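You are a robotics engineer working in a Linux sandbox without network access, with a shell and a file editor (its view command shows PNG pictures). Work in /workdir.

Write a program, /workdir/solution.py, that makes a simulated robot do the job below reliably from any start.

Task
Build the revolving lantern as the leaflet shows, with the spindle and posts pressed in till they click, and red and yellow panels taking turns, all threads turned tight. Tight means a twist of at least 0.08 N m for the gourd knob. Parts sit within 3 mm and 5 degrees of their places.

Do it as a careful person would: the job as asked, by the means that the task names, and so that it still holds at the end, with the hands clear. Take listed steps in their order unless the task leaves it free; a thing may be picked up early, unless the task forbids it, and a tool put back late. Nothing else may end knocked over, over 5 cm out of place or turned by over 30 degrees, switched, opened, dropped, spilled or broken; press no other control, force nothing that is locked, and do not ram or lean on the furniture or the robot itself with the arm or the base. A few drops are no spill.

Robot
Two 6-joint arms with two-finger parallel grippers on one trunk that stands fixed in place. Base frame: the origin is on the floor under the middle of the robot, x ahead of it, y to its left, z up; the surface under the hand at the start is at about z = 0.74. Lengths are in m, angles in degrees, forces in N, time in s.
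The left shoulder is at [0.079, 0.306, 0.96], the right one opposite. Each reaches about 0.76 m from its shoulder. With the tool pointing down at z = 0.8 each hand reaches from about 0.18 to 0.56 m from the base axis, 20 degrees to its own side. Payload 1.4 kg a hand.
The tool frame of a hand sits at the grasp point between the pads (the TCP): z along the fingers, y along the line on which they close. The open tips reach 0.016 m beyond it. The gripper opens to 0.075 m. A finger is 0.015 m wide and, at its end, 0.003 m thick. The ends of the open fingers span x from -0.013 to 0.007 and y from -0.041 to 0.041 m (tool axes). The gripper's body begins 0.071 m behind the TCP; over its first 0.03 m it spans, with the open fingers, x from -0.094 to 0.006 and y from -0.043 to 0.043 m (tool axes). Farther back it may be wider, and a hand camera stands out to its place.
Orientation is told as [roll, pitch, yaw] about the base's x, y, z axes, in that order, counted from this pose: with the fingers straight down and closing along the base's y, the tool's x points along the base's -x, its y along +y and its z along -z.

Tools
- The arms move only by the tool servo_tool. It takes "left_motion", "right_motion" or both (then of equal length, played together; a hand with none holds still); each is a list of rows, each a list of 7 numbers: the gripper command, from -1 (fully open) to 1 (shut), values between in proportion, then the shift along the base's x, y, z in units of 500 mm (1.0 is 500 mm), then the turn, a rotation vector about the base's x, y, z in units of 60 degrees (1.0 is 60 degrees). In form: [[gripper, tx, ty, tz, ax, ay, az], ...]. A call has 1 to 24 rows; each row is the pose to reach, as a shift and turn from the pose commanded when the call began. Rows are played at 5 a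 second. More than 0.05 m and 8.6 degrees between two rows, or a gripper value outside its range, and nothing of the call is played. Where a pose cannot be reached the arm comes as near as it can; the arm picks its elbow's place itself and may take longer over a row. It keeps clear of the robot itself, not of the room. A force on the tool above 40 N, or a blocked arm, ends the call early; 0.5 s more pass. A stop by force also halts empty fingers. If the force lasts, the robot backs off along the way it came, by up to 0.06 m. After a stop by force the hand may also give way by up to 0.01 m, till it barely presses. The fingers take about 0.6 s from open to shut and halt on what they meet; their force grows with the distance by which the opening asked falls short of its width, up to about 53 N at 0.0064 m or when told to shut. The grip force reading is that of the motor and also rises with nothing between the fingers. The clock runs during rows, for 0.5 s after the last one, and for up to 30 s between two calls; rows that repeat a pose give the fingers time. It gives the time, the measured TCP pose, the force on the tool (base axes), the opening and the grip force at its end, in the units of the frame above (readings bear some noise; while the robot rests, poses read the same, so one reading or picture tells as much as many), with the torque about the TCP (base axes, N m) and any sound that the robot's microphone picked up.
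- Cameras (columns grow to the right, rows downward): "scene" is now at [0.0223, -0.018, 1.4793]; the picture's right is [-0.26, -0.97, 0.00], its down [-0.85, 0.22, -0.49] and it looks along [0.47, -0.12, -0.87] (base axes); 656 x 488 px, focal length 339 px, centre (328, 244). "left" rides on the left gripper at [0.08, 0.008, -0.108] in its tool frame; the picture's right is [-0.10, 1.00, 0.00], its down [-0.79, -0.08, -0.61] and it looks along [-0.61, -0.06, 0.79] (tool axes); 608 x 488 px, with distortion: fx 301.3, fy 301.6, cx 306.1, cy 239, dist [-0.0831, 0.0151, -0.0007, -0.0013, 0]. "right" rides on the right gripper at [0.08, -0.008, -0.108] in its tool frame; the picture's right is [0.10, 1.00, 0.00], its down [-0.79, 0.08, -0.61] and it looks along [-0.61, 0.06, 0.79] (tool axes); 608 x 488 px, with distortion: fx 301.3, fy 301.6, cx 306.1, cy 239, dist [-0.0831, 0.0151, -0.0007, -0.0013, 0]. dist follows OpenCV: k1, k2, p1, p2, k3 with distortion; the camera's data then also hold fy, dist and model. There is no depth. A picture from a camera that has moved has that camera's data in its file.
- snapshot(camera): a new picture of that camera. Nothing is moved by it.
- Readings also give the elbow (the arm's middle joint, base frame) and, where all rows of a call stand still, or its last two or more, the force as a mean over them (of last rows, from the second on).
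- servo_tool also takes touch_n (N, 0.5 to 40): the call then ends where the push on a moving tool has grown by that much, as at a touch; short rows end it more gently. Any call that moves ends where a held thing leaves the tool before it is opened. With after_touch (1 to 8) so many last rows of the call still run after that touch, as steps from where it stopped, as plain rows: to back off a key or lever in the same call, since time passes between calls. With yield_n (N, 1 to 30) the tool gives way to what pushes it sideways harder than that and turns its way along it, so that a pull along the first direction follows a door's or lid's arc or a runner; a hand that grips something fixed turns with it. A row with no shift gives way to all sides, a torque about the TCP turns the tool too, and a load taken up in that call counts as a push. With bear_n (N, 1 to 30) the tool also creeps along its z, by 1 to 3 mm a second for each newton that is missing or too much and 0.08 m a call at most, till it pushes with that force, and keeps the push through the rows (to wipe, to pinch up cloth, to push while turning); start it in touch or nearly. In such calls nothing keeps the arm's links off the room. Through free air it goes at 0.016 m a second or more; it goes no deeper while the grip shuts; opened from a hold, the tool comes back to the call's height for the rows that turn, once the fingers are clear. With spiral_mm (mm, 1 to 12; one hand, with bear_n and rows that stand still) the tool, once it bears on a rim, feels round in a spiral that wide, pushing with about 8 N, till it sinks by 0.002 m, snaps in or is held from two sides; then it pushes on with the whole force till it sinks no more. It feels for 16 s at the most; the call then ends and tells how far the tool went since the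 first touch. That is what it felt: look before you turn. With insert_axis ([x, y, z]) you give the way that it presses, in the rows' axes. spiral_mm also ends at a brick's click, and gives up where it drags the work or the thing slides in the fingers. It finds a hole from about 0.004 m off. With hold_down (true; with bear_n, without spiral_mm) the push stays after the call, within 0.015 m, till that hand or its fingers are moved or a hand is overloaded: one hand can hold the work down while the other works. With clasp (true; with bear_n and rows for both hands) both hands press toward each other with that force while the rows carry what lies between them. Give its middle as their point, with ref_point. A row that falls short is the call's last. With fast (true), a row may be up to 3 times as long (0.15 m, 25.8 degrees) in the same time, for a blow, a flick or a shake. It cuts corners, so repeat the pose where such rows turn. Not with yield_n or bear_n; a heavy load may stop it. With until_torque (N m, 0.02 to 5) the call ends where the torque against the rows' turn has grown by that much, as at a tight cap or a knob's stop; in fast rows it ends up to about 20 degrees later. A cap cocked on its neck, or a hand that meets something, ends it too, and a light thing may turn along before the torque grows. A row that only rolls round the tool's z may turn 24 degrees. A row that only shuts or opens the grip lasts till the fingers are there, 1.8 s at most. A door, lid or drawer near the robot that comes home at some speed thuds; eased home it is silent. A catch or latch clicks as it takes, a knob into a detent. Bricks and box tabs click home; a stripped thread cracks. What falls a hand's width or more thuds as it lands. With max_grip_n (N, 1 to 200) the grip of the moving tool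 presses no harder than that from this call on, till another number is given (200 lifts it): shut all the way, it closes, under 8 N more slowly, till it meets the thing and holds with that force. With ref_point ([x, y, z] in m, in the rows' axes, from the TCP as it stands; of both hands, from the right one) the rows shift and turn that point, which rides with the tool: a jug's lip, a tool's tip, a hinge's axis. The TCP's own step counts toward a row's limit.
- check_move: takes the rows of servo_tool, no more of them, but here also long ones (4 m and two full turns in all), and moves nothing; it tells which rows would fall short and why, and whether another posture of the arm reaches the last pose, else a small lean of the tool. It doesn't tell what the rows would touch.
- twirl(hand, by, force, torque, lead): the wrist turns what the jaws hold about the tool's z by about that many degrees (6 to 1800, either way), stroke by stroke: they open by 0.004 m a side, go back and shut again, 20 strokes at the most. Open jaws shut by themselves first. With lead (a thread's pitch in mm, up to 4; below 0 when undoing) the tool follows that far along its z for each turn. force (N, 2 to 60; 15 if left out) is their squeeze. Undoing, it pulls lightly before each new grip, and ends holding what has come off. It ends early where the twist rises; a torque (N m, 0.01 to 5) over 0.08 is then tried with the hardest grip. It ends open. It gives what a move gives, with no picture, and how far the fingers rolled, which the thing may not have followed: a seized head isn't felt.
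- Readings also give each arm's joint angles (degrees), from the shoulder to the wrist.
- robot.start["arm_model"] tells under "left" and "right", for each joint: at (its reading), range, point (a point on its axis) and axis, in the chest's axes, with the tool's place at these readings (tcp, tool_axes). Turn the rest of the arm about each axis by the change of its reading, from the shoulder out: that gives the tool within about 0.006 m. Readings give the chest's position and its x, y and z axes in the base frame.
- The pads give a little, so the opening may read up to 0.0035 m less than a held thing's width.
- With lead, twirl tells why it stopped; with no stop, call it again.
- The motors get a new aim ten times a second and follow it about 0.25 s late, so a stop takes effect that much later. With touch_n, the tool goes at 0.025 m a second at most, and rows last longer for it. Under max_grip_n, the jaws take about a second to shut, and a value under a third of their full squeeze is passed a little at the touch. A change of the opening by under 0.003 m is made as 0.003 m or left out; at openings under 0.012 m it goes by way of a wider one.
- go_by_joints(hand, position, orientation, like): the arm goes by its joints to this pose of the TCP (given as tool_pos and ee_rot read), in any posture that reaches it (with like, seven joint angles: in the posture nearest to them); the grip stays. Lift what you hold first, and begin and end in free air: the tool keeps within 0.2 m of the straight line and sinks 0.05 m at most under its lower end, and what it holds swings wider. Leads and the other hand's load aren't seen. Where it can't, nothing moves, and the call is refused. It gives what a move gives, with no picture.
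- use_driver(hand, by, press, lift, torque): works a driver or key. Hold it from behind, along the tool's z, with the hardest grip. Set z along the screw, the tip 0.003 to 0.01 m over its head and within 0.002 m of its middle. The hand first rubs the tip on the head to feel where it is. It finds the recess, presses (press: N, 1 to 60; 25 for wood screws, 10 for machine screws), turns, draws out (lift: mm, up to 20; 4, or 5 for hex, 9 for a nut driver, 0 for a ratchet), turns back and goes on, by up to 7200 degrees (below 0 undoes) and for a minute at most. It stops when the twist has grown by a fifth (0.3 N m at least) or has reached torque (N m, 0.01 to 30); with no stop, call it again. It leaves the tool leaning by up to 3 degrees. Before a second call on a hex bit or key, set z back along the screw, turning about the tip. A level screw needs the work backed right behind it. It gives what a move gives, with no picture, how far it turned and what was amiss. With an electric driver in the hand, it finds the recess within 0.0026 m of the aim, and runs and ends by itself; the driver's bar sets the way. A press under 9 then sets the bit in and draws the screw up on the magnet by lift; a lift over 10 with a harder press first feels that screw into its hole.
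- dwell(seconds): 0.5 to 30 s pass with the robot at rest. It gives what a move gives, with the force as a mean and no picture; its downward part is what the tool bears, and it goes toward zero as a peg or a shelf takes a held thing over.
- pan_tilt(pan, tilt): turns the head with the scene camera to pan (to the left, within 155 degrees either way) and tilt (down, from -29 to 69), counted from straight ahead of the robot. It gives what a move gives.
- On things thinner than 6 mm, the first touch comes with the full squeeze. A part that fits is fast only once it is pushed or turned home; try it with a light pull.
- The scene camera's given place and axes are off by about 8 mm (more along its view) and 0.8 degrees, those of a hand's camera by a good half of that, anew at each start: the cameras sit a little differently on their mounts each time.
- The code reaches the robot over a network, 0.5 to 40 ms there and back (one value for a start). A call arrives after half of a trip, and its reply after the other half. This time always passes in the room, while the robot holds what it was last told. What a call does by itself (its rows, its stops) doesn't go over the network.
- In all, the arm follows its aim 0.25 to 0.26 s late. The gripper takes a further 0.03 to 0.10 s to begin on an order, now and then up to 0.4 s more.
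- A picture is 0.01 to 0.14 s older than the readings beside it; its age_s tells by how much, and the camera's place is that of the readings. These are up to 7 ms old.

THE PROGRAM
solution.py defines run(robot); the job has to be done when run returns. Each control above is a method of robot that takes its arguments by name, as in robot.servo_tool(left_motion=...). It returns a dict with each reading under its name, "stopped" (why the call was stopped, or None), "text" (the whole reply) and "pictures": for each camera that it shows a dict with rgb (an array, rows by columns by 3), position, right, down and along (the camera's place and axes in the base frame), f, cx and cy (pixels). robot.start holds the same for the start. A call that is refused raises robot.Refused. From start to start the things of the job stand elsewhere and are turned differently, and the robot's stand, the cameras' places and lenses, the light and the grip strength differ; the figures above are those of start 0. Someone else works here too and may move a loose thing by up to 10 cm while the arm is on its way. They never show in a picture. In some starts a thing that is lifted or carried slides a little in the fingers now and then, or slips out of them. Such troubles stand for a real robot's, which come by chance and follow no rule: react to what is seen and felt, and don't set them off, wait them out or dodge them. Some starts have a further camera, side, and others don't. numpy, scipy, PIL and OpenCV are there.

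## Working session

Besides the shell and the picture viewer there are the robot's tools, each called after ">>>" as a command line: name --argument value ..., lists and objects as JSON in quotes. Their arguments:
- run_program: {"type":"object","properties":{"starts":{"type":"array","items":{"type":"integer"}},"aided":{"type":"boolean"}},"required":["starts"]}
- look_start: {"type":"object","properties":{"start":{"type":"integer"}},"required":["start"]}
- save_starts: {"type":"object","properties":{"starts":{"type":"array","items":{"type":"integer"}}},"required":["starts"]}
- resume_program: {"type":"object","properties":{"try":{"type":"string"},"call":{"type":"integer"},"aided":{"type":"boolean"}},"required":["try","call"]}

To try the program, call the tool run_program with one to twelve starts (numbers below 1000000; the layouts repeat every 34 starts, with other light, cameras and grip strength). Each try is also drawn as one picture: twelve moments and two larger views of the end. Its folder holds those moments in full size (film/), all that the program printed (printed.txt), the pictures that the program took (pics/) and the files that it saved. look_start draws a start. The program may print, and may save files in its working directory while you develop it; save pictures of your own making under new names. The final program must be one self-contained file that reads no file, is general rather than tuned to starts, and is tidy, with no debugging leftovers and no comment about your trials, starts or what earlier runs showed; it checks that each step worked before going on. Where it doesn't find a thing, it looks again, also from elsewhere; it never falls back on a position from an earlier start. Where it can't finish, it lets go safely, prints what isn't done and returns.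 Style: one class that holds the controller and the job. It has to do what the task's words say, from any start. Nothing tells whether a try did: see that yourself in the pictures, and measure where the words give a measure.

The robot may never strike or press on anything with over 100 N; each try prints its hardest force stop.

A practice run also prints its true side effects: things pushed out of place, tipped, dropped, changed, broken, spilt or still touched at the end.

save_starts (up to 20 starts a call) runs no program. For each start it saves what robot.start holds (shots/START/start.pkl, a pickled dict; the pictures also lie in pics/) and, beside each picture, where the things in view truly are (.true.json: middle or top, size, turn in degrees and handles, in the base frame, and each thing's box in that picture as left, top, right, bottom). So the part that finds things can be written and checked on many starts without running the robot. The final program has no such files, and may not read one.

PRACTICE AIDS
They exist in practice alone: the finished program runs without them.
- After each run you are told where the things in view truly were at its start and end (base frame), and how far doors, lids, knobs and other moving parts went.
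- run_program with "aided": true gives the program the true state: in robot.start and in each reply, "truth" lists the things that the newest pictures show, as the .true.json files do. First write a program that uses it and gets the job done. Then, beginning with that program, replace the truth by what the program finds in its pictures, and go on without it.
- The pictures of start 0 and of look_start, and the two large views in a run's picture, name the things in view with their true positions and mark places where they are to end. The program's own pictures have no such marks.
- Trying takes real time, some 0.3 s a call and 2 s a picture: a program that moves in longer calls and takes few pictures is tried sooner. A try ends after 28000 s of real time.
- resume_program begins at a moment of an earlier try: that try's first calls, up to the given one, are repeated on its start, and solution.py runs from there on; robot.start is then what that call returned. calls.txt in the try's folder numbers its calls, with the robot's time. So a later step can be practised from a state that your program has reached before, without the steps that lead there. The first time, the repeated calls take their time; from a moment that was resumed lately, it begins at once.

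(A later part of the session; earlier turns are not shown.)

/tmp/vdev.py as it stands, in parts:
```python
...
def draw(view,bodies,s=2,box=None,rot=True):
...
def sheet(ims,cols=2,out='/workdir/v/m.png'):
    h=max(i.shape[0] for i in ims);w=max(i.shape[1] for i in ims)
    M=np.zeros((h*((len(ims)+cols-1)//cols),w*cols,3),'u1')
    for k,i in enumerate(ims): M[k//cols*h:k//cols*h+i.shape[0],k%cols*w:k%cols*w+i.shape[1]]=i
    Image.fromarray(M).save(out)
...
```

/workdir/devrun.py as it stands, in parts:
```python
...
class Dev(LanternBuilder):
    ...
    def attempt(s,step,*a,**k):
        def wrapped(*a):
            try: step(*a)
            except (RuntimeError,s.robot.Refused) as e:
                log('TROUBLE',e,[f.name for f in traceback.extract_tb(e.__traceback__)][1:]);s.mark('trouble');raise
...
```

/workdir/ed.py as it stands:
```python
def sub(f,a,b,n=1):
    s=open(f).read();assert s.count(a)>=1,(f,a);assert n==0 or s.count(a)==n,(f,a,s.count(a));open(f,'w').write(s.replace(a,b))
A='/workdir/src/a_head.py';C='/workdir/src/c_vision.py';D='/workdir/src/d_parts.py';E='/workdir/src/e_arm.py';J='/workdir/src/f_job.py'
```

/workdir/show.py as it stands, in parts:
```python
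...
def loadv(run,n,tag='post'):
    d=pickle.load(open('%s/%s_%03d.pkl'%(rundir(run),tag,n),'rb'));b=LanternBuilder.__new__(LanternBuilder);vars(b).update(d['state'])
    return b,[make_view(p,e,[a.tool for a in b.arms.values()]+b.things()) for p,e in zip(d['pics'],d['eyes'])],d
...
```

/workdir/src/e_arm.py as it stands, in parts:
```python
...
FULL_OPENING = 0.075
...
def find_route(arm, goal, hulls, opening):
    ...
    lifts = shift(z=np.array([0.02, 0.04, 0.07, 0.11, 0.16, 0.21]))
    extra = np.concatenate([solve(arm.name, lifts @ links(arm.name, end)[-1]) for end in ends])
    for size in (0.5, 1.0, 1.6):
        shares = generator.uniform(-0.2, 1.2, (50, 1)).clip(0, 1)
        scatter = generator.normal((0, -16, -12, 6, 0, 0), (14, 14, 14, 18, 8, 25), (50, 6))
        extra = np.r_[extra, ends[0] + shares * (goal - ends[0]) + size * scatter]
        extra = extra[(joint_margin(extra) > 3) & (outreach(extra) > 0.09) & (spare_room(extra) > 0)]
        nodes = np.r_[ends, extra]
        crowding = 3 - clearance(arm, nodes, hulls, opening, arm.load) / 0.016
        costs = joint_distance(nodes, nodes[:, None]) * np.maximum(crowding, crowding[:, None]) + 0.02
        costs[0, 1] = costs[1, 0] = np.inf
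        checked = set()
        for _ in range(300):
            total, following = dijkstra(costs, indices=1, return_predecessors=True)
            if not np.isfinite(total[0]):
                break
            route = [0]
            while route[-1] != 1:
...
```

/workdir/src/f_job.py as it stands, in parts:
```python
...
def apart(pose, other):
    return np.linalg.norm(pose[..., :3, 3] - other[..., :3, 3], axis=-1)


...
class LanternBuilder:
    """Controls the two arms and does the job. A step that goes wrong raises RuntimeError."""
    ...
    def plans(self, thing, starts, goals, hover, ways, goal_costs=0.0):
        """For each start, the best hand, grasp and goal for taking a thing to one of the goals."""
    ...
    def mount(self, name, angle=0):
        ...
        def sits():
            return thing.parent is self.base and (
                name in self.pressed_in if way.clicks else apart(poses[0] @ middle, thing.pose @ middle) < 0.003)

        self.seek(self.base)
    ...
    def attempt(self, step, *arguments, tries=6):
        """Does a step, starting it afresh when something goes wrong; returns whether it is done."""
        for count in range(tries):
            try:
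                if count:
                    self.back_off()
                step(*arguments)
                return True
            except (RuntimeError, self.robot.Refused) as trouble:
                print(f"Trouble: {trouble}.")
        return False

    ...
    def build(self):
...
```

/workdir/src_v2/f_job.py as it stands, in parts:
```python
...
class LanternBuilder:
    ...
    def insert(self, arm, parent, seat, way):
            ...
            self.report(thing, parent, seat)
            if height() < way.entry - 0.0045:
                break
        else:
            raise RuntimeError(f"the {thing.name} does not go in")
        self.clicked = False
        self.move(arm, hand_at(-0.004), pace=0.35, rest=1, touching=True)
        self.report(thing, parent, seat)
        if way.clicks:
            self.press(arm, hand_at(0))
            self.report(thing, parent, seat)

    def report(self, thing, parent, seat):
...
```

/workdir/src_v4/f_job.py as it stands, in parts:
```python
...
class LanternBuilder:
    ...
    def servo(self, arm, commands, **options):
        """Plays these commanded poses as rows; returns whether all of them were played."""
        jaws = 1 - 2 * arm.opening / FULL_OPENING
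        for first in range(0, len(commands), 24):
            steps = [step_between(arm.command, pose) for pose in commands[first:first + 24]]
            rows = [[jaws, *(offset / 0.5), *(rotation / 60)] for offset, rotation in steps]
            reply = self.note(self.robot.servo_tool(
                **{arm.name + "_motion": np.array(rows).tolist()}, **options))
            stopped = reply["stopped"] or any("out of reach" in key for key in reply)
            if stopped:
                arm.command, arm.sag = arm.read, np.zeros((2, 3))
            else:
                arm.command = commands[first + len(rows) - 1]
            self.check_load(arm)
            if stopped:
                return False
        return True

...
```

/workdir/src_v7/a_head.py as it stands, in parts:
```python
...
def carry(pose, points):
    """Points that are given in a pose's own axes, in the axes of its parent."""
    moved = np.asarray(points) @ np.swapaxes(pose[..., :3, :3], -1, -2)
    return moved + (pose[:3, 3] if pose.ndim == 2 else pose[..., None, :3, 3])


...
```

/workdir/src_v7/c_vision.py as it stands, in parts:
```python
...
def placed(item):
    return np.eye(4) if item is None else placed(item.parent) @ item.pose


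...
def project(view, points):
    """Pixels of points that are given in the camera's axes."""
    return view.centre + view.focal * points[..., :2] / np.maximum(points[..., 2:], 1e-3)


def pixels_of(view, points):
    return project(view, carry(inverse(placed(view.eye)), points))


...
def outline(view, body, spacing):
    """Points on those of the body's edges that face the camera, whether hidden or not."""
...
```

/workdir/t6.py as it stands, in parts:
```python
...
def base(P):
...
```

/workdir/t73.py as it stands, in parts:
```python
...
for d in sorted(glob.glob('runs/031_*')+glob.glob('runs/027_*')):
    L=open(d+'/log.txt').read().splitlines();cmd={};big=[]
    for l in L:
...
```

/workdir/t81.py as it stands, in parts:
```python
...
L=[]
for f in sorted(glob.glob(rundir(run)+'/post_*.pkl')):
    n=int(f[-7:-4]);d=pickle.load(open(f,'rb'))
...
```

```bash
cd /workdir; cat > endsheet.py <<'E'
from show import *
import re
ims=[]
for d in sorted(glob.glob('runs/%s_*'%sys.argv[1])):
    run=d.split('/')[1];n=int(sorted(glob.glob(d+'/post_*.pkl'))[-1][-7:-4]);b,vs,_=loadv(run,n);v=vs[-1]
    p=pixels_of(v,carry(placed(b.kit['crown']),[0,0,.0]));im=draw(v,[],2,np.r_[p-(80,75),p+(80,75)].round())
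    im=cv2.resize(np.ascontiguousarray(im),(320,300));cv2.putText(im,run[-3:],(5,20),0,.6,(255,255,0),2);ims.append(im)
    L=[l for l in open(d+'/log.txt') if re.search(r'1rows g0 d\[-?0\.? +-?0\.? +-?0\.? *\] r\[ ?-?0\. +-?0\. +-1\.\]',l)]
    print(run,'knob z %.1f'%(b.kit['knob'].pose[2,3]*1000),[re.search(r'M\[.*?, .*?, (.*?)\]',l).group(1) for l in L[-4:]],b.pressed_in and len(b.pressed_in-{None}))
sheet(ims,4)
E
python3 endsheet.py 034; grep -h -A1 "TROUBLE" runs/034*/log.txt | grep -v "^--\|MARK" | cut -c1-170; grep -B8 -A30 -m1 "TROUBLE" runs/034_start387/log.txt | grep -v "^  #" | cut -c1-190
```

```text
034_start383 knob z 32.8 ['0.18', '0.26'] 7
034_start384 knob z 32.6 ['0.12', '0.14', '0.21', '0.29'] 7
034_start385 knob z 32.8 ['0.16', '0.16', '0.28'] 7
034_start386 knob z 32.5 ['0.22', '0.24', '0.4'] 7
034_start387 knob z 32.7 ['0.17', '0.2', '0.33'] 7
034_start388 knob z 32.7 ['0.14', '0.15', '0.18', '0.25'] 7
034_start389 knob z 32.8 ['0.18', '0.24', '0.34'] 7
034_start390 knob z 32.3 ['0.19', '0.28'] 7
034_start391 knob z 32.7 ['0.12', '0.37'] 7
034_start392 knob z 32.6 ['0.16', '0.15', '0.22', '0.34'] 7
034_start393 knob z 33.0 ['0.18', '0.28'] 7
034_start394 knob z 32.7 ['0.09', '0.18', '0.27'] 7
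TROUBLE the base has slipped out of the fingers ['mount', 'place_base', 'relocate', 'set_down', 'travel', 'try_travel', 'servo', 'check_load']
TROUBLE the panel 4 does not seem to sit right ['mount']
TROUBLE the crown is not where it was ['mount', 'fetch', 'take', 'confirm']
TROUBLE the rotor is not where it was ['mount', 'fetch', 'take', 'confirm']
TROUBLE the rotor is not where it was ['mount', 'fetch', 'take', 'confirm']
TROUBLE the crown has slipped out of the fingers ['mount', 'fetch', 'take', 'move', 'servo', 'check_load']
TROUBLE the panel 4 does not seem to sit right ['mount']
TROUBLE the rotor is not where it was ['mount', 'fetch', 'take', 'confirm']
TROUBLE the ring is not where it was ['mount', 'fetch', 'take', 'confirm']
LOOK #72 right 0.33s tool[-1.38  0.35  0.66 -0.33 -0.09 -0.  ]  all 0.81 base:0.87/1161(0.9) crown:0.86/234(0.4) rotor:0.86/198(0.5) postrack:1.00/122(1.2) panelrack:0.43/54(1.2) ring:0.89/1
released ring [ 0.34 -0.4  -0.14 -0.86  0.1   0.19] seen 0.89
=== MARK ring call 72 t 90.4
PLAN rotor 1 0.1s cost 0.1 right [ 303.74 -238.08  809.89    0.67   -4.97   15.59] [318.47 -53.39 887.72   1.88  -4.75  43.14]
LOOK #74 right 0.20s tool[ 0.81  0.08 -0.49  0.29  0.06 -0.14]  all 0.61 base:0.90/588(1.9) rotor:0.05/222(0.8) postrack:0.85/79(1.4) panelrack:0.69/147(0.7) knob:0.96/53(2.0)
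FIND rotor True 0.9s seen 0.81/176 [ 260.86 -279.94  740.      0.     -0.     -1.88]
TROUBLE the rotor is not where it was ['mount', 'fetch', 'take', 'confirm']
=== MARK trouble call 74 t 93.5
PLAN rotor 1 0.1s cost 0.2 right [ 260.13 -280.34  809.93    1.23   -4.9    28.1 ] [320.34 -52.93 887.72   1.88  -4.76  42.99]
LOOK #76 right 0.23s tool[-0.04 -0.12 -0.98  0.08 -0.08 -0.08]  all 0.59 base:0.91/339(1.2) crown:0.84/241(1.6) rotor:0.04/224(2.1) postrack:0.63/30(0.7) panelrack:0.62/132(1.2) knob:0.88/93
FIND rotor True 0.9s seen 0.67/159 [ 237.3  -300.61  740.01    0.     -0.      1.18]
TROUBLE the rotor is not where it was ['mount', 'fetch', 'take', 'confirm']
=== MARK trouble call 76 t 95.8
PLAN rotor 1 0.1s cost 0.3 right [ 236.7  -300.04  809.94   -1.91   -4.75  -43.79] [319.91 -51.78 887.72   1.88  -4.76  42.99]
LOOK #78 right 0.15s tool[-0.04  0.14  0.01 -0.06 -0.11 -0.01]  all 0.60 base:0.75/165(0.7) rotor:0.84/221(0.4) panelrack:0.84/93(0.3) knob:0.91/23(0.7)
LOOK #81 right 0.14s tool[-0.14  0.25  0.35  0.04 -0.07 -0.06]  all 0.63 base:0.70/66(0.5) rotor:0.85/255(0.3) panelrack:0.85/78(1.3) knob:1.00/15(0.2)
LOOK #87 right 0.93s tool[-0.56 -0.65 -0.2  -0.06 -0.17  0.03] grip[-0.29  0.09  0.19 -0.09  0.97  0.03] all 0.77 base:0.86/677(0.9) crown:0.85/560(0.4) rotor:0.76/326(0.4) postrack:0.99/167
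LOOK #91 right 0.94s tool[ 0.39  0.19  0.13 -0.03  0.01  0.03] grip[-0.05  0.12  0.04  0.12  0.21 -0.01] all 0.79 base:0.84/682(0.4) crown:0.84/622(0.7) rotor:0.80/328(0.7) postrack:0.99/173
rel rotor [-0.64 -0.38  9.28 -0.06  0.29 -0.15] seen 0.80
rel rotor [-1.12 -1.06 -0.53 -0.07  0.28 -0.25] seen 0.80
LOOK #98 right 0.33s tool[-0.34  0.18  0.57 -0.04 -0.02 -0.  ]  all 0.78 base:0.84/640(0.4) crown:0.84/619(0.3) rotor:0.77/337(0.8) postrack:1.00/216(0.5) panelrack:0.62/164(0.5) knob:0.97/3
released rotor [-0.38 -0.24 -0.23 -0.12  0.41  0.02] seen 0.77
```

View /workdir/v/m.png

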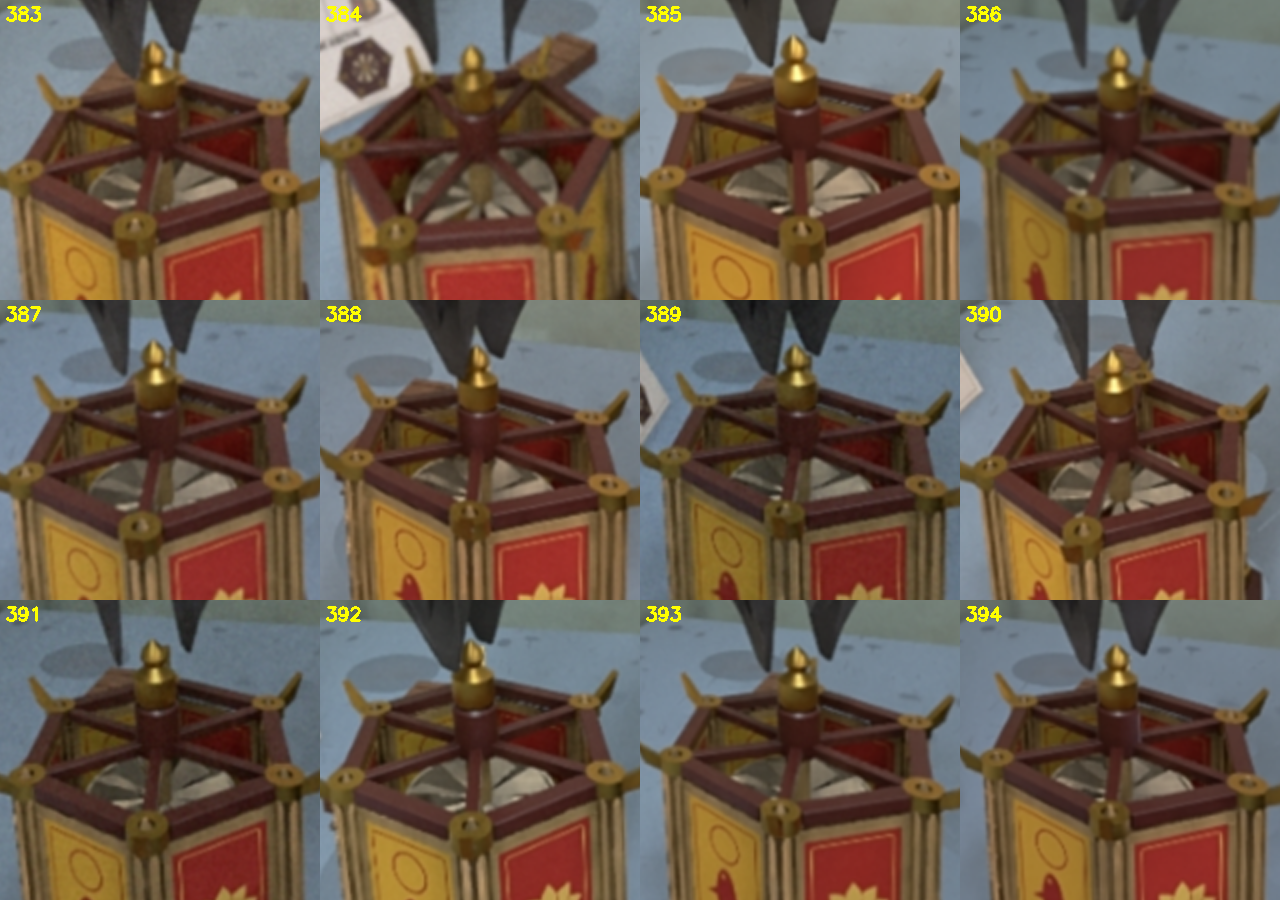

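```bash
cd /workdir; grep -h "TROUBLE" runs/02[4-9]*/log.txt runs/03*/log.txt | sed 's/ \[.*//; s/[0-9]//g' | sort | uniq -c | sort -rn | head -30; sed -n 120,455p src/c_vision.py
```

```text
     12 TROUBLE the fingers have missed the base
      9 TROUBLE no hand can bring the knob to its place
      8 TROUBLE the left hand was stopped on its way
      8 TROUBLE the base is nowhere to be seen
      6 TROUBLE the panel  does not seem to sit right
      6 TROUBLE the knob is not where it was
      6 TROUBLE something holds up the right hand
      5 TROUBLE the ring is not where it was
      5 TROUBLE the base is not where it was
      4 TROUBLE no hand can bring the post  to its place
      3 TROUBLE the rotor is not where it was
      3 TROUBLE the post  does not go in
      3 TROUBLE the fingers have missed the knob
      2 TROUBLE the post  does not click in
      2 TROUBLE the left hand finds no free way
      2 TROUBLE the crown has slipped out of the fingers
      2 TROUBLE the base has slipped out of the fingers
      1 TROUBLE the spindle does not go in
      1 TROUBLE the ring does not go home
      1 TROUBLE the post  is not seen in its place
      1 TROUBLE the post  does not seem to sit right
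      1 TROUBLE the post  does not go home
      1 TROUBLE the panel  is not seen in its place
      1 TROUBLE the left hand can't reach that far
      1 TROUBLE the knob has slipped out of the fingers
      1 TROUBLE the fingers have missed the ring
      1 TROUBLE the crown is not where it was
      1 TROUBLE the crown does not go in
def on_level(view, pixels, height):
    """The points at a height that are seen at these pixels."""
    eye = placed(view.eye)
    rays = rays_of(view, pixels) @ eye[:3, :3].T
    return eye[:3, 3] + rays * (height - eye[2, 3]) / np.minimum(rays[:, 2:], -1e-3)


def sample(image, pixels):
    flat = np.asarray(pixels, np.float32).reshape(-1, 2)
    rows = len(flat) // 1024 + 1
    table = np.zeros((rows * 1024, 2), np.float32)
    table[:len(flat)] = flat
    values = cv2.remap(image, table.reshape(rows, 1024, 2), None, cv2.INTER_LINEAR, borderValue=0)
    return values.reshape(rows * 1024, -1)[:len(flat)].reshape(pixels.shape[:-1] + image.shape[2:])


def cast(view, pixels, bodies):
    """Depth, expected tones and the solid's id at these pixels; the table lies behind it all."""
    rays = rays_of(view, pixels)
    depth, owner = np.full(len(pixels), 9.0), np.zeros(len(pixels), int)
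    tones = np.tile(COLOURS["table"], (len(pixels), 1))
    to_eye = inverse(placed(view.eye))
    across, down = pixels.T.copy()
    for body in bodies:
        pose = placed(body)
        relative = to_eye @ pose
        origin = inverse(relative)[:3, 3]
        for part in body.solids:
            outline = project(view, carry(relative, part.corners))
            low, high = outline.min(0), outline.max(0)
            near = np.flatnonzero((across >= low[0]) & (across <= high[0])
                                  & (down >= low[1]) & (down <= high[1]))
            if not len(near):
                continue
            slope = rays[near] @ (relative[:3, :3] @ part.normals.T)
            crossing = (part.offsets - part.normals @ origin) / np.where(slope == 0, 1e-12, slope)
            entries = np.where(slope < 0, crossing, -9)
            entry, face = entries.max(1), entries.argmax(1)
            hit = (entry < np.where(slope >= 0, crossing, 9).min(1)) & (entry > 0.01)
            hit &= entry < depth[near]
            depth[near[hit]], owner[near[hit]] = entry[hit], id(part)
            tones[near[hit]] = COLOURS[part.colour]
            if part.colour != "finger":
                tones[near[hit], 2] += 0.45 * (part.normals[face[hit]] @ pose[2, :3] - 1)
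    return depth, tones, owner


def outline(view, body, spacing):
    """Points on those of the body's edges that face the camera, whether hidden or not."""
    relative = inverse(placed(view.eye)) @ placed(body)
    origin = inverse(relative)[:3, 3]
    lines, owners = [np.zeros((0, 2, 3))], []
    for part in body.solids:
        if part.traced:
            facing = (part.normals @ origin > part.offsets)[part.faces]
            sharp = (part.normals[part.faces].prod(1).sum(1) < 0.7) & facing.all(1)
            lines.append(part.corners[part.edges[sharp | (facing[:, 0] != facing[:, 1])]])
            owners += [id(part)] * len(lines[-1])
    lines = np.concatenate(lines)
    seen = carry(relative, lines)
    keep = (seen[..., 2] > 0.03).all(1)
    lines, owners, ends = lines[keep], np.array(owners, int)[keep], project(view, seen[keep])
    lengths = np.linalg.norm(ends[:, 1] - ends[:, 0], axis=1).clip(1e-6, 900)
    bounds = np.r_[0, np.cumsum(lengths)]
    marks = np.arange(spacing / 2, bounds[-1], spacing)
    line = np.searchsorted(bounds, marks) - 1
    along = ((marks - bounds[line]) / lengths[line])[:, None]
    points = lines[line, 0] * (1 - along) + lines[line, 1] * along
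    normals = (ends[line, 1] - ends[line, 0]) @ np.array([[0, 1], [-1, 0]])
    normals /= np.linalg.norm(normals, axis=1, keepdims=True)
    seen = carry(relative, points)
    pixels = project(view, seen)
    keep = sample(view.valid, pixels) > 0.99
    return points[keep], pixels[keep], normals[keep], seen[keep, 2], owners[line][keep]


def trace(view, bodies, spacing=4.0):
    """Points on the bodies' visible edges, with the change of tone expected across each."""
    outlines = [outline(view, body, spacing) for body in bodies]
    index = np.repeat(np.arange(len(bodies)), [len(entry[0]) for entry in outlines])
    points, pixels, normals, distance, owner = map(np.concatenate, zip(*outlines))
    depth, tones, hit = cast(view, np.r_[pixels - 1.2 * normals, pixels + 1.2 * normals], view.bodies)
    depth, tones, own = depth.reshape(2, -1), tones.reshape(2, -1, 3), hit.reshape(2, -1) == owner
    change = (tones[1] - tones[0]) * TONE_WEIGHT
    slack = 1.5 * MM + 4 * distance / view.focal
    keep = (depth > distance - np.where(own, 4, 1) * slack).all(0)
    keep &= (depth.min(0) < distance + 2 * slack) & (np.linalg.norm(change, axis=1) > 0.09)
    return Record(bodies=bodies, index=index[keep], points=points[keep], pixels=pixels[keep],
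                  normals=normals[keep], change=change[keep])


def evidence(view, normals, expected, pixels):
    """How well (0 to 1) the picture shows each edge point's change of tone at its pixels."""
    step = 1.5 * normals[:, None]
    change = (sample(view.tones, pixels + step) - sample(view.tones, pixels - step)) * TONE_WEIGHT
    size = np.linalg.norm(expected, axis=1)[:, None]
    along = np.einsum("nkc,nc->nk", change, expected) / size
    agreement = along / (np.sqrt(np.einsum("nkc,nkc->nk", change, change)) + 0.02)
    inside = sample(view.valid, pixels + step) * sample(view.valid, pixels - step) > 0.99
    return np.clip(along / (0.6 * size), 0, 1) * np.clip(1.25 * agreement, 0, 1) * inside


def match(view, edges, reach):
    """For each edge point, the pixel of the picture's edge along its normal, and a weight."""
    offsets = np.arange(-reach - 1, reach + 1.01, 0.5)
    pixels = edges.pixels[:, None] + offsets[:, None] * edges.normals[:, None]
    profile = sample(view.rgb, pixels)
    slope = np.linalg.norm(profile[:, 2:] - profile[:, :-2], axis=2)
    before, middle, after = slope[:, :-2], slope[:, 1:-1], slope[:, 2:]
    offsets = offsets[2:-2]
    support = evidence(view, edges.normals, edges.change, pixels[:, 2:-2])
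    score = support * (middle >= before) * (middle > after) * np.sqrt(middle / (middle + 15))
    best = (score * np.exp(-0.5 * (offsets / reach) ** 2)).argmax(1)
    pick = np.arange(len(best)), best
    curve = np.minimum(before[pick] - 2 * middle[pick] + after[pick], -1e-6)
    fine = np.clip(0.25 * (before[pick] - after[pick]) / curve, -0.25, 0.25)
    goals = edges.pixels + (offsets[best] + fine)[:, None] * edges.normals
    return goals, np.where(score[pick] > 0.15, support[pick], 0)


def edge_rows(view, edges, free):
    """The edge points' present pixels, and how they move along their normals with each frame."""
    eye = placed(view.eye)
    poses = np.array([placed(body) for body in edges.bodies])[edges.index]
    points = np.einsum("nij,nj->ni", poses[:, :3, :3], edges.points) + poses[:, :3, 3]
    seen = carry(inverse(eye), points)
    depth = np.maximum(seen[:, 2:], 1e-3)
    pull = np.c_[edges.normals, -(edges.normals * seen[:, :2]).sum(1, keepdims=True) / depth]
    pull = (pull * view.focal / depth) @ eye[:3, :3].T
    rows = np.zeros((len(points), 6 * len(free)))
    for k, item in enumerate(free):
        signs = np.array([int(rides_on(body, item)) - rides_on(view.eye, item)
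                          for body in edges.bodies])[edges.index, None]
        pose = placed(item)
        rows[:, 6 * k:6 * k + 3] = signs * pull @ pose[:3, :3]
        rows[:, 6 * k + 3:6 * k + 6] = signs * np.cross(points - pose[:3, 3], pull) @ pose[:3, :3]
    return project(view, seen), rows


def adjust(found, free, priors, scale):
    """Moves the free frames so that the edge points meet their matches, ignoring strays."""
    stiffness = block_diag(*[inverse(item.doubt) for item in free])
    for _ in range(4):
        normal = stiffness.copy()
        pull = -stiffness @ np.concatenate([to_twist(inverse(prior) @ item.pose)
                                            for prior, item in zip(priors, free)])
        for view, edges, goals, weights in found:
            pixels, rows = edge_rows(view, edges, free)
            miss = ((goals - pixels) * edges.normals).sum(1)
            weights = weights / (1 + (miss / scale) ** 2) ** 2 / max(scale, 1.5) ** 2
            normal += rows.T @ (rows * weights[:, None])
            pull += rows.T @ (weights * miss)
        step = np.linalg.solve(normal, pull)
        for k, item in enumerate(free):
            item.pose = item.pose @ from_twist(step[6 * k:6 * k + 6])
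    return inverse(normal)


def patches(edges, size=8, most=48):
    """Sets of neighbouring edge points, shared out so that small bodies have their say."""
    generator = np.random.default_rng(0)
    labels = np.unique(np.c_[edges.index, edges.pixels // 48], axis=0, return_inverse=True)[1].ravel()
    groups = [np.flatnonzero(labels == label) for label in np.unique(labels)]
    groups = np.array([group[np.linspace(0, len(group) - 1, size).astype(int)]
                       for group in groups if len(group) >= 5], int).reshape(-1, size)
    owners = edges.index[groups[:, 0]]
    ranks = generator.random(len(groups)) * np.sqrt(np.bincount(owners)[owners])
    return groups[np.argsort(ranks)[:most]]


def rough_fit(view, bodies, free):
    """Searches all that the frames' doubts allow for the poses that best explain the picture."""
    edges = trace(view, bodies)
    groups = patches(edges)
    if not len(groups):
        return
    root = np.linalg.cholesky(block_diag(*[item.doubt for item in free]))
    moves = np.stack([edge_rows(view, Record(**{**vars(edges), "normals": edges.normals * 0 + axis}),
                                free)[1][groups].mean(1) @ root for axis in np.eye(2)], 1)
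    modes = np.linalg.svd(moves.reshape(-1, len(root)), full_matrices=False)[2][:10]
    moves = moves @ modes.T
    half = int(np.clip(1.5 * np.percentile(np.linalg.norm(moves, axis=2), 85), 4, 32))
    steps, members = 2.0 * np.arange(-half, half + 1), groups.ravel()
    maps = evidence(view, edges.normals[members], edges.change[members],
                    edges.pixels[members, None] + np.column_stack(grid(steps, steps)))
    maps = maps.reshape(*groups.shape, len(steps), len(steps)).mean(1) ** 2
    maps = sum(share * maximum_filter(maps, (1, width, width))
               for share, width in ((0.35, 1), (0.35, 3), (0.2, 5), (0.1, 11)))
    maps = np.pad(maps, ((0, 0), (1, 1), (1, 1)))

    def merit(guesses):
        cells = np.rint(moves @ guesses.T / 2).clip(-half - 1, half + 1).astype(int) + half + 1
        support = maps[np.arange(len(groups))[:, None], cells[:, 0], cells[:, 1]]
        return support.mean(0) - 0.004 * (guesses ** 2).sum(1)

    generator = np.random.default_rng(0)
    guesses = generator.normal(size=(5000, len(modes))) * generator.uniform(0.3, 1.4, (5000, 1))
    guesses = guesses[np.argsort(-merit(guesses))[:250]]
    merits = merit(guesses)
    for k in range(70):
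        trials = guesses + generator.uniform(0, 0.6, (250, 1)) * (
            generator.permutation(guesses) - generator.permutation(guesses))
        scores = merit(trials)
        better = scores > merits
        guesses[better], merits[better] = trials[better], scores[better]
        if k % 10 == 9:
            kept = np.tile(np.argsort(-merits)[:125], 2)
            guesses, merits = guesses[kept], merits[kept]
    for item, twist in zip(free, (root @ modes.T @ guesses[merits.argmax()]).reshape(-1, 6)):
        item.pose = item.pose @ from_twist(twist)


def fit(sights, free, priors=None, search=False, reaches=(5, 4, 2.5, 2)):
    """Fits the free frames to sights, pairs of a view and the bodies to be matched in it.

    With search, a rough fit comes first. A body's `seen` becomes the share of its edge points
    that were found, and `count` their number. Returns the covariance of the free frames.
    """
    priors = priors or [item.pose.copy() for item in free]
    if search:
        rough_fit(*sights[0], free)
    for reach in reaches:
        traces = [(view, trace(view, bodies)) for view, bodies in sights]
        found = [(view, edges, *match(view, edges, reach)) for view, edges in traces]
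        covariance = adjust(found, free, priors, reach / 2)
    tally = {id(body): np.zeros(2) for _, bodies in sights for body in bodies}
    for view, edges, goals, weights in found:
        miss = ((goals - edge_rows(view, edges, [])[0]) * edges.normals).sum(1)
        good = (abs(miss) < 1.2) & (weights > 0.3)
        for k, body in enumerate(edges.bodies):
            tally[id(body)] += good[edges.index == k].sum(), (edges.index == k).sum()
            body.count, body.total = tally[id(body)]
            body.seen = body.count / max(body.total, 1)
    return covariance


def covered(view, bodies):
    """A mask of the pixels that these bodies cover, with a small margin."""
    mask = np.zeros(view.valid.shape, np.uint8)
    for body in bodies:
        relative = inverse(placed(view.eye)) @ placed(body)
        for part in body.solids:
            corners = carry(relative, part.corners)
            if corners[:, 2].min() > 0.01:
                hull = cv2.convexHull(np.round(project(view, corners)).astype(np.int32))
                cv2.fillConvexPoly(mask, hull, 1)
    return np.maximum(cv2.dilate(mask, np.ones((5, 5))), 1 - view.valid).astype(np.float32)


def in_sight(view, points):
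    """Whether points on the table are in the picture, with none of the known bodies near them."""
    return sample(1 - covered(view, view.bodies), pixels_of(view, points)) > 0.99


def likeness(tones, expected):
    difference = (tones - expected) * TONE_WEIGHT
    return np.exp(-(difference ** 2).sum(-1) / (2 * (0.1 + 0.2 * abs(expected[..., :2]).max(-1)) ** 2))


def swatches(view, bodies, count=90):
    """Points on the bodies with their expected tones, and points of the table close around."""
    corners = pixels_of(view, np.concatenate([carry(placed(body), part.corners)
                                              for body in bodies for part in body.solids]))
    low, high = corners.min(0), corners.max(0)
    low, high = low - 0.12 * (high - low) - 2, high + 0.12 * (high - low) + 2
    pixels = np.column_stack(grid(*np.linspace(low, high, 44).T))
    depth, tones, _ = cast(view, pixels, bodies)
    inside = (depth < 9).reshape(44, 44).astype(np.uint8)
    beside = cv2.dilate(inside, np.ones((7, 7))) > cv2.dilate(inside, np.ones((3, 3)))
    chosen = [np.random.default_rng(0).permutation(np.flatnonzero(mask))[:count]
              for mask in (inside, beside)]
    points = carry(placed(view.eye), rays_of(view, pixels[chosen[0]]) * depth[chosen[0], None])
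    return points, tones[chosen[0]], on_level(view, pixels[chosen[1]], TABLE)


def colour_scores(view, bodies, offsets, hidden):
    """How well (0 to 1) the picture shows the bodies' colours when they are shifted by offsets."""
    points, tones, beside = swatches(view, bodies)
    scores = np.ones(len(offsets))
    for spots, expected, unknown in ((points, tones, 0.15), (beside, COLOURS["table"], 0.6)):
        pixels = pixels_of(view, spots + offsets[:, None])
        blind = np.maximum(sample(hidden, pixels), 1 - sample(view.valid, pixels))
        value = (likeness(sample(view.tones, pixels), expected) * (1 - blind) + unknown * blind).mean(1)
        scores *= value if spots is points else 0.4 + 0.6 * value
    return scores


def locate(view, bodies, region, rests, step=0.004):
    """Where in a region (x0, x1, y0, y1) of the table the bodies' colours are best seen.

    Gives a score (0 to 1) and a pose for each resting pose of the first body, which carries
    the others, the best first. What view.bodies cover is left out.
    """
    root = bodies[0]
    hidden = covered(view, [body for body in view.bodies if not rides_on(body, root)])
    colours = {part.colour for body in bodies for part in body.solids}
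    alike = np.max([likeness(view.tones, COLOURS[colour]) for colour in colours], 0) * (1 - hidden)
    x, y = grid(np.arange(*region[:2], step), np.arange(*region[2:], step))
    middle = np.array([x.mean(), y.mean(), TABLE])
    offsets = np.c_[x, y, np.full(len(x), TABLE)] - middle
    root.pose = shift(*middle) @ rests[len(rests) // 2]
    spots = swatches(view, bodies, 16)[0]
    rough = sample(alike.astype(np.float32), pixels_of(view, spots + offsets[:, None])).sum(1)
    offsets = offsets[np.argsort(-rough)[:2500]]
    found = []
    for rest in rests:
        root.pose = shift(*middle) @ rest
        scores = colour_scores(view, bodies, offsets, hidden)
        found.append((scores.max(), shift(*offsets[scores.argmax()]) @ root.pose))
    return sorted(found, key=lambda entry: -entry[0])


def redness(view, panel):
    """How many more red than yellow pixels the view shows on a panel's paper."""
    x, z = grid(np.linspace(-0.03, 0.03, 30), np.linspace(0.01, 0.114, 50))
    pixels = np.unique(pixels_of(view, carry(placed(panel), np.c_[x, 0 * x, z])).round(), axis=0)
    pixels = pixels[(cast(view, pixels, view.bodies)[2] == id(panel.solids[1]))
                    & (sample(view.valid, pixels) > 0.99)]
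    tones = sample(view.tones, pixels)
    return (likeness(tones, COLOURS["red"]) - likeness(tones, COLOURS["yellow"])).sum()


def retoned(view, tones):
    return Record(**{**vars(view), "tones": tones.astype(np.float32)})


def red_as_yellow(view):
    """The view as it would be if all red paper were yellow."""
    red = likeness(view.tones, COLOURS["red"]) > likeness(view.tones, COLOURS["rack"])
    return retoned(view, np.where(red[..., None], COLOURS["yellow"], view.tones))


def fingers_only(view):
    """The view as it would be with nothing but the table behind the fingers."""
    share = np.sqrt(likeness(view.tones, COLOURS["finger"]))[..., None]
    return retoned(view, share * COLOURS["finger"] + (1 - share) * COLOURS["table"])
```

```bash
cd /workdir; cat > e92.py <<'E'
from ed import *
sub(J,'''            except (RuntimeError, self.robot.Refused) as trouble:''','''            except (RuntimeError, ValueError, self.robot.Refused) as trouble:''')
E
python3 e92.py; sed -i 's/except (RuntimeError,s.robot.Refused) as e:/except (RuntimeError,ValueError,s.robot.Refused) as e:/' devrun.py
cat > build.py <<'E'
import glob,re,ast
text=''.join(open(f).read() for f in sorted(glob.glob('/workdir/src/[a-z]_*.py')))
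text=text.rstrip('\n')+'\n\n\ndef run(robot):\n    LanternBuilder(robot).build()\n'
open('/workdir/final.py','w').write(text)
tree=ast.parse(text)
names=[n.name for n in ast.walk(tree) if isinstance(n,ast.FunctionDef)]+[t.id for n in tree.body if isinstance(n,ast.Assign) for t in n.targets if isinstance(t,ast.Name)]
names+=[a.asname or a.name for n in tree.body if isinstance(n,(ast.Import,ast.ImportFrom)) for a in n.names]
print('lines',text.count('\n'),'longest',max(map(len,text.split('\n'))),'unused',[n for n in names if len(re.findall(r'\b%s\b'%n,text))<2])
print('blank runs',len(re.findall(r'\n\n\n\n',text)),'over 115:',sum(len(l)>115 for l in text.split('\n')))
E
python3 build.py; python3 -m pyflakes final.py 2>&1 | head; grep -n "#" final.py | cut -c1-150; awk 'length>112{print FILENAME":"FNR": "$0}' src/*.py | cut -c1-150
```

```text
lines 2073 longest 115 unused ['__init__']
blank runs 0 over 115: 0
python3.13: No module named pyflakes
23:# ---------------------------------------------------------------- poses
114:# ---------------------------------------------------------------- solids and frames
181:# ---------------------------------------------------------------- pictures
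569:# ---------------------------------------------------------------- the parts, in mm
707:# ---------------------------------------------------------------- the arms
717:# How a load may have moved in the fingers: its drop (mm) and its tilt, with the doubt that is left.
721:# The further room that a wide load needs, as its rim sinks far when it tips in the fingers.
724:# Sections of a finger, from its root to its end: z, then its span in x and in y outside the gap.
728:# Balls (x, y, z, radius) that fill the gripper's body, its motor and its camera.
898:# ---------------------------------------------------------------- keeping clear
1032:# ---------------------------------------------------------------- the job
1052:# For each kind of thing: the region (x0, x1, y0, y1) and the resting poses it is looked for in.
1096:# Ways to take a part that lies on its side so that the same hold can set it upright.
1104:# Ways to take a part that is badly placed, only to set it down again at a better spot.
1236:    # ------------------------------------------------------------ moving
1365:    # ------------------------------------------------------------ seeing
1605:    # ------------------------------------------------------------ planning
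1686:    # ------------------------------------------------------------ taking and placing
1861:    # ------------------------------------------------------------ the leaflet's steps
2011:    # ------------------------------------------------------------ the whole job
src/e_arm.py:314:     rows = [[1 - 2 * arm.opening / FULL_OPENING, *(offset / 0.5), *(rotation / 60)] for offset, rotation in steps]
src/f_job.py:387:         """Fits the load in the fingers, also as if it had slid or tipped; returns where it is expected there."""
src/f_job.py:739:             onward = np.array([each.cost for each in self.plans(thing, base.pose @ stops, goals, way.hover, ways)])
src/f_job.py:858:                 name in self.pressed_in if way.clicks else apart(poses[0] @ middle, thing.pose @ middle) < 0.003)
```

```bash
cd /workdir; cat > e93.py <<'E'
from ed import *
sub(C,'''            outline = project(view, carry(relative, part.corners))
            low, high = outline.min(0), outline.max(0)''','''            corners = project(view, carry(relative, part.corners))
            low, high = corners.min(0), corners.max(0)''')
sub(C,'''                hull = cv2.convexHull(np.round(project(view, corners)).astype(np.int32))
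                cv2.fillConvexPoly(mask, hull, 1)''','''                shape = cv2.convexHull(np.round(project(view, corners)).astype(np.int32))
                cv2.fillConvexPoly(mask, shape, 1)''')
sub(C,'tally = {id(body)','counts = {id(body)');sub(C,'tally[id(body)]','counts[id(body)]',0)
sub(E,'''    rows = [[1 - 2 * arm.opening / FULL_OPENING, *(offset / 0.5), *(rotation / 60)] for offset, rotation in steps]
''','''    jaws = 1 - 2 * arm.opening / FULL_OPENING
    rows = [[jaws, *(offset / 0.5), *(rotation / 60)] for offset, rotation in steps]
''')
sub(J,'also as if it had slid or tipped; returns where it is expected there.','also as if it had slid or tipped; returns its expected place there.')
sub(J,'''            onward = np.array([each.cost for each in self.plans(thing, base.pose @ stops, goals, way.hover, ways)])
            plan = self.plan(thing, base.pose @ stops, way.hover, ways, onward)''','''            onward = [each.cost for each in self.plans(thing, base.pose @ stops, goals, way.hover, ways)]
            plan = self.plan(thing, base.pose @ stops, way.hover, ways, np.array(onward))''')
sub(J,'''            return thing.parent is self.base and (
                name in self.pressed_in if way.clicks else apart(poses[0] @ middle, thing.pose @ middle) < 0.003)
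''','''            if thing.parent is not self.base:
                return False
            return name in self.pressed_in if way.clicks else apart(poses[0] @ middle, thing.pose @ middle) < 0.003
''')
sub(J,'''            return name in self.pressed_in if way.clicks else apart(poses[0] @ middle, thing.pose @ middle) < 0.003
''','''            if way.clicks:
                return name in self.pressed_in
            return apart(poses[0] @ middle, thing.pose @ middle) < 0.003
''')
E
python3 e93.py; python3 build.py; python3 - <<'E'
import ast,builtins
t=ast.parse(open('/workdir/final.py').read())
top={n.name for n in t.body if isinstance(n,ast.FunctionDef)}
for f in ast.walk(t):
    if isinstance(f,ast.FunctionDef):
        loc={n.id for n in ast.walk(f) if isinstance(n,ast.Name) and isinstance(n.ctx,ast.Store)}|{a.arg for a in f.args.args}
        used={n.id for n in ast.walk(f) if isinstance(n,ast.Name) and isinstance(n.ctx,ast.Load)}
        if loc&top: print('shadow',f.name,loc&top)
        if loc-used-{'_','self'}: print('unused',f.name,loc-used-{'_','self'})
E
F=2 python3 dry.py "[12,24]"
```

```text
lines 2077 longest 112 unused ['__init__']
blank runs 0 over 115: 0
shadow find_route {'crowding'}
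12 The lantern is built. sim 607 cpu 10 calls 340 base [340. -90. -23.] ba:r6 ri:r8 pa1:r4 pa3:r4 kn:r4 kn:r2
24 The lantern is built. sim 609 cpu 12 calls 352 base [320. -50. -16.] ba:r0 ri:r12 ri:r7 pa3:r4 kn:r3 kn:r2
```

```bash
cd /workdir; sed -i 's/        crowding = 3 - clearance/        tightness = 3 - clearance/; s/np.maximum(crowding, crowding\[:, None\])/np.maximum(tightness, tightness[:, None])/' src/e_arm.py; python3 build.py; F=2 python3 dry.py "[9]"; cp solution.py devsol.py; cp final.py solution.py; cp final.py final_v1.py; python3 -c "import solution"
```

```text
lines 2077 longest 112 unused ['__init__']
blank runs 0 over 115: 0
9 The lantern is built. sim 583 cpu 10 calls 336 base [320. -70. -18.] ba:r1 ri:r7 kn:r6 kn:r2
```

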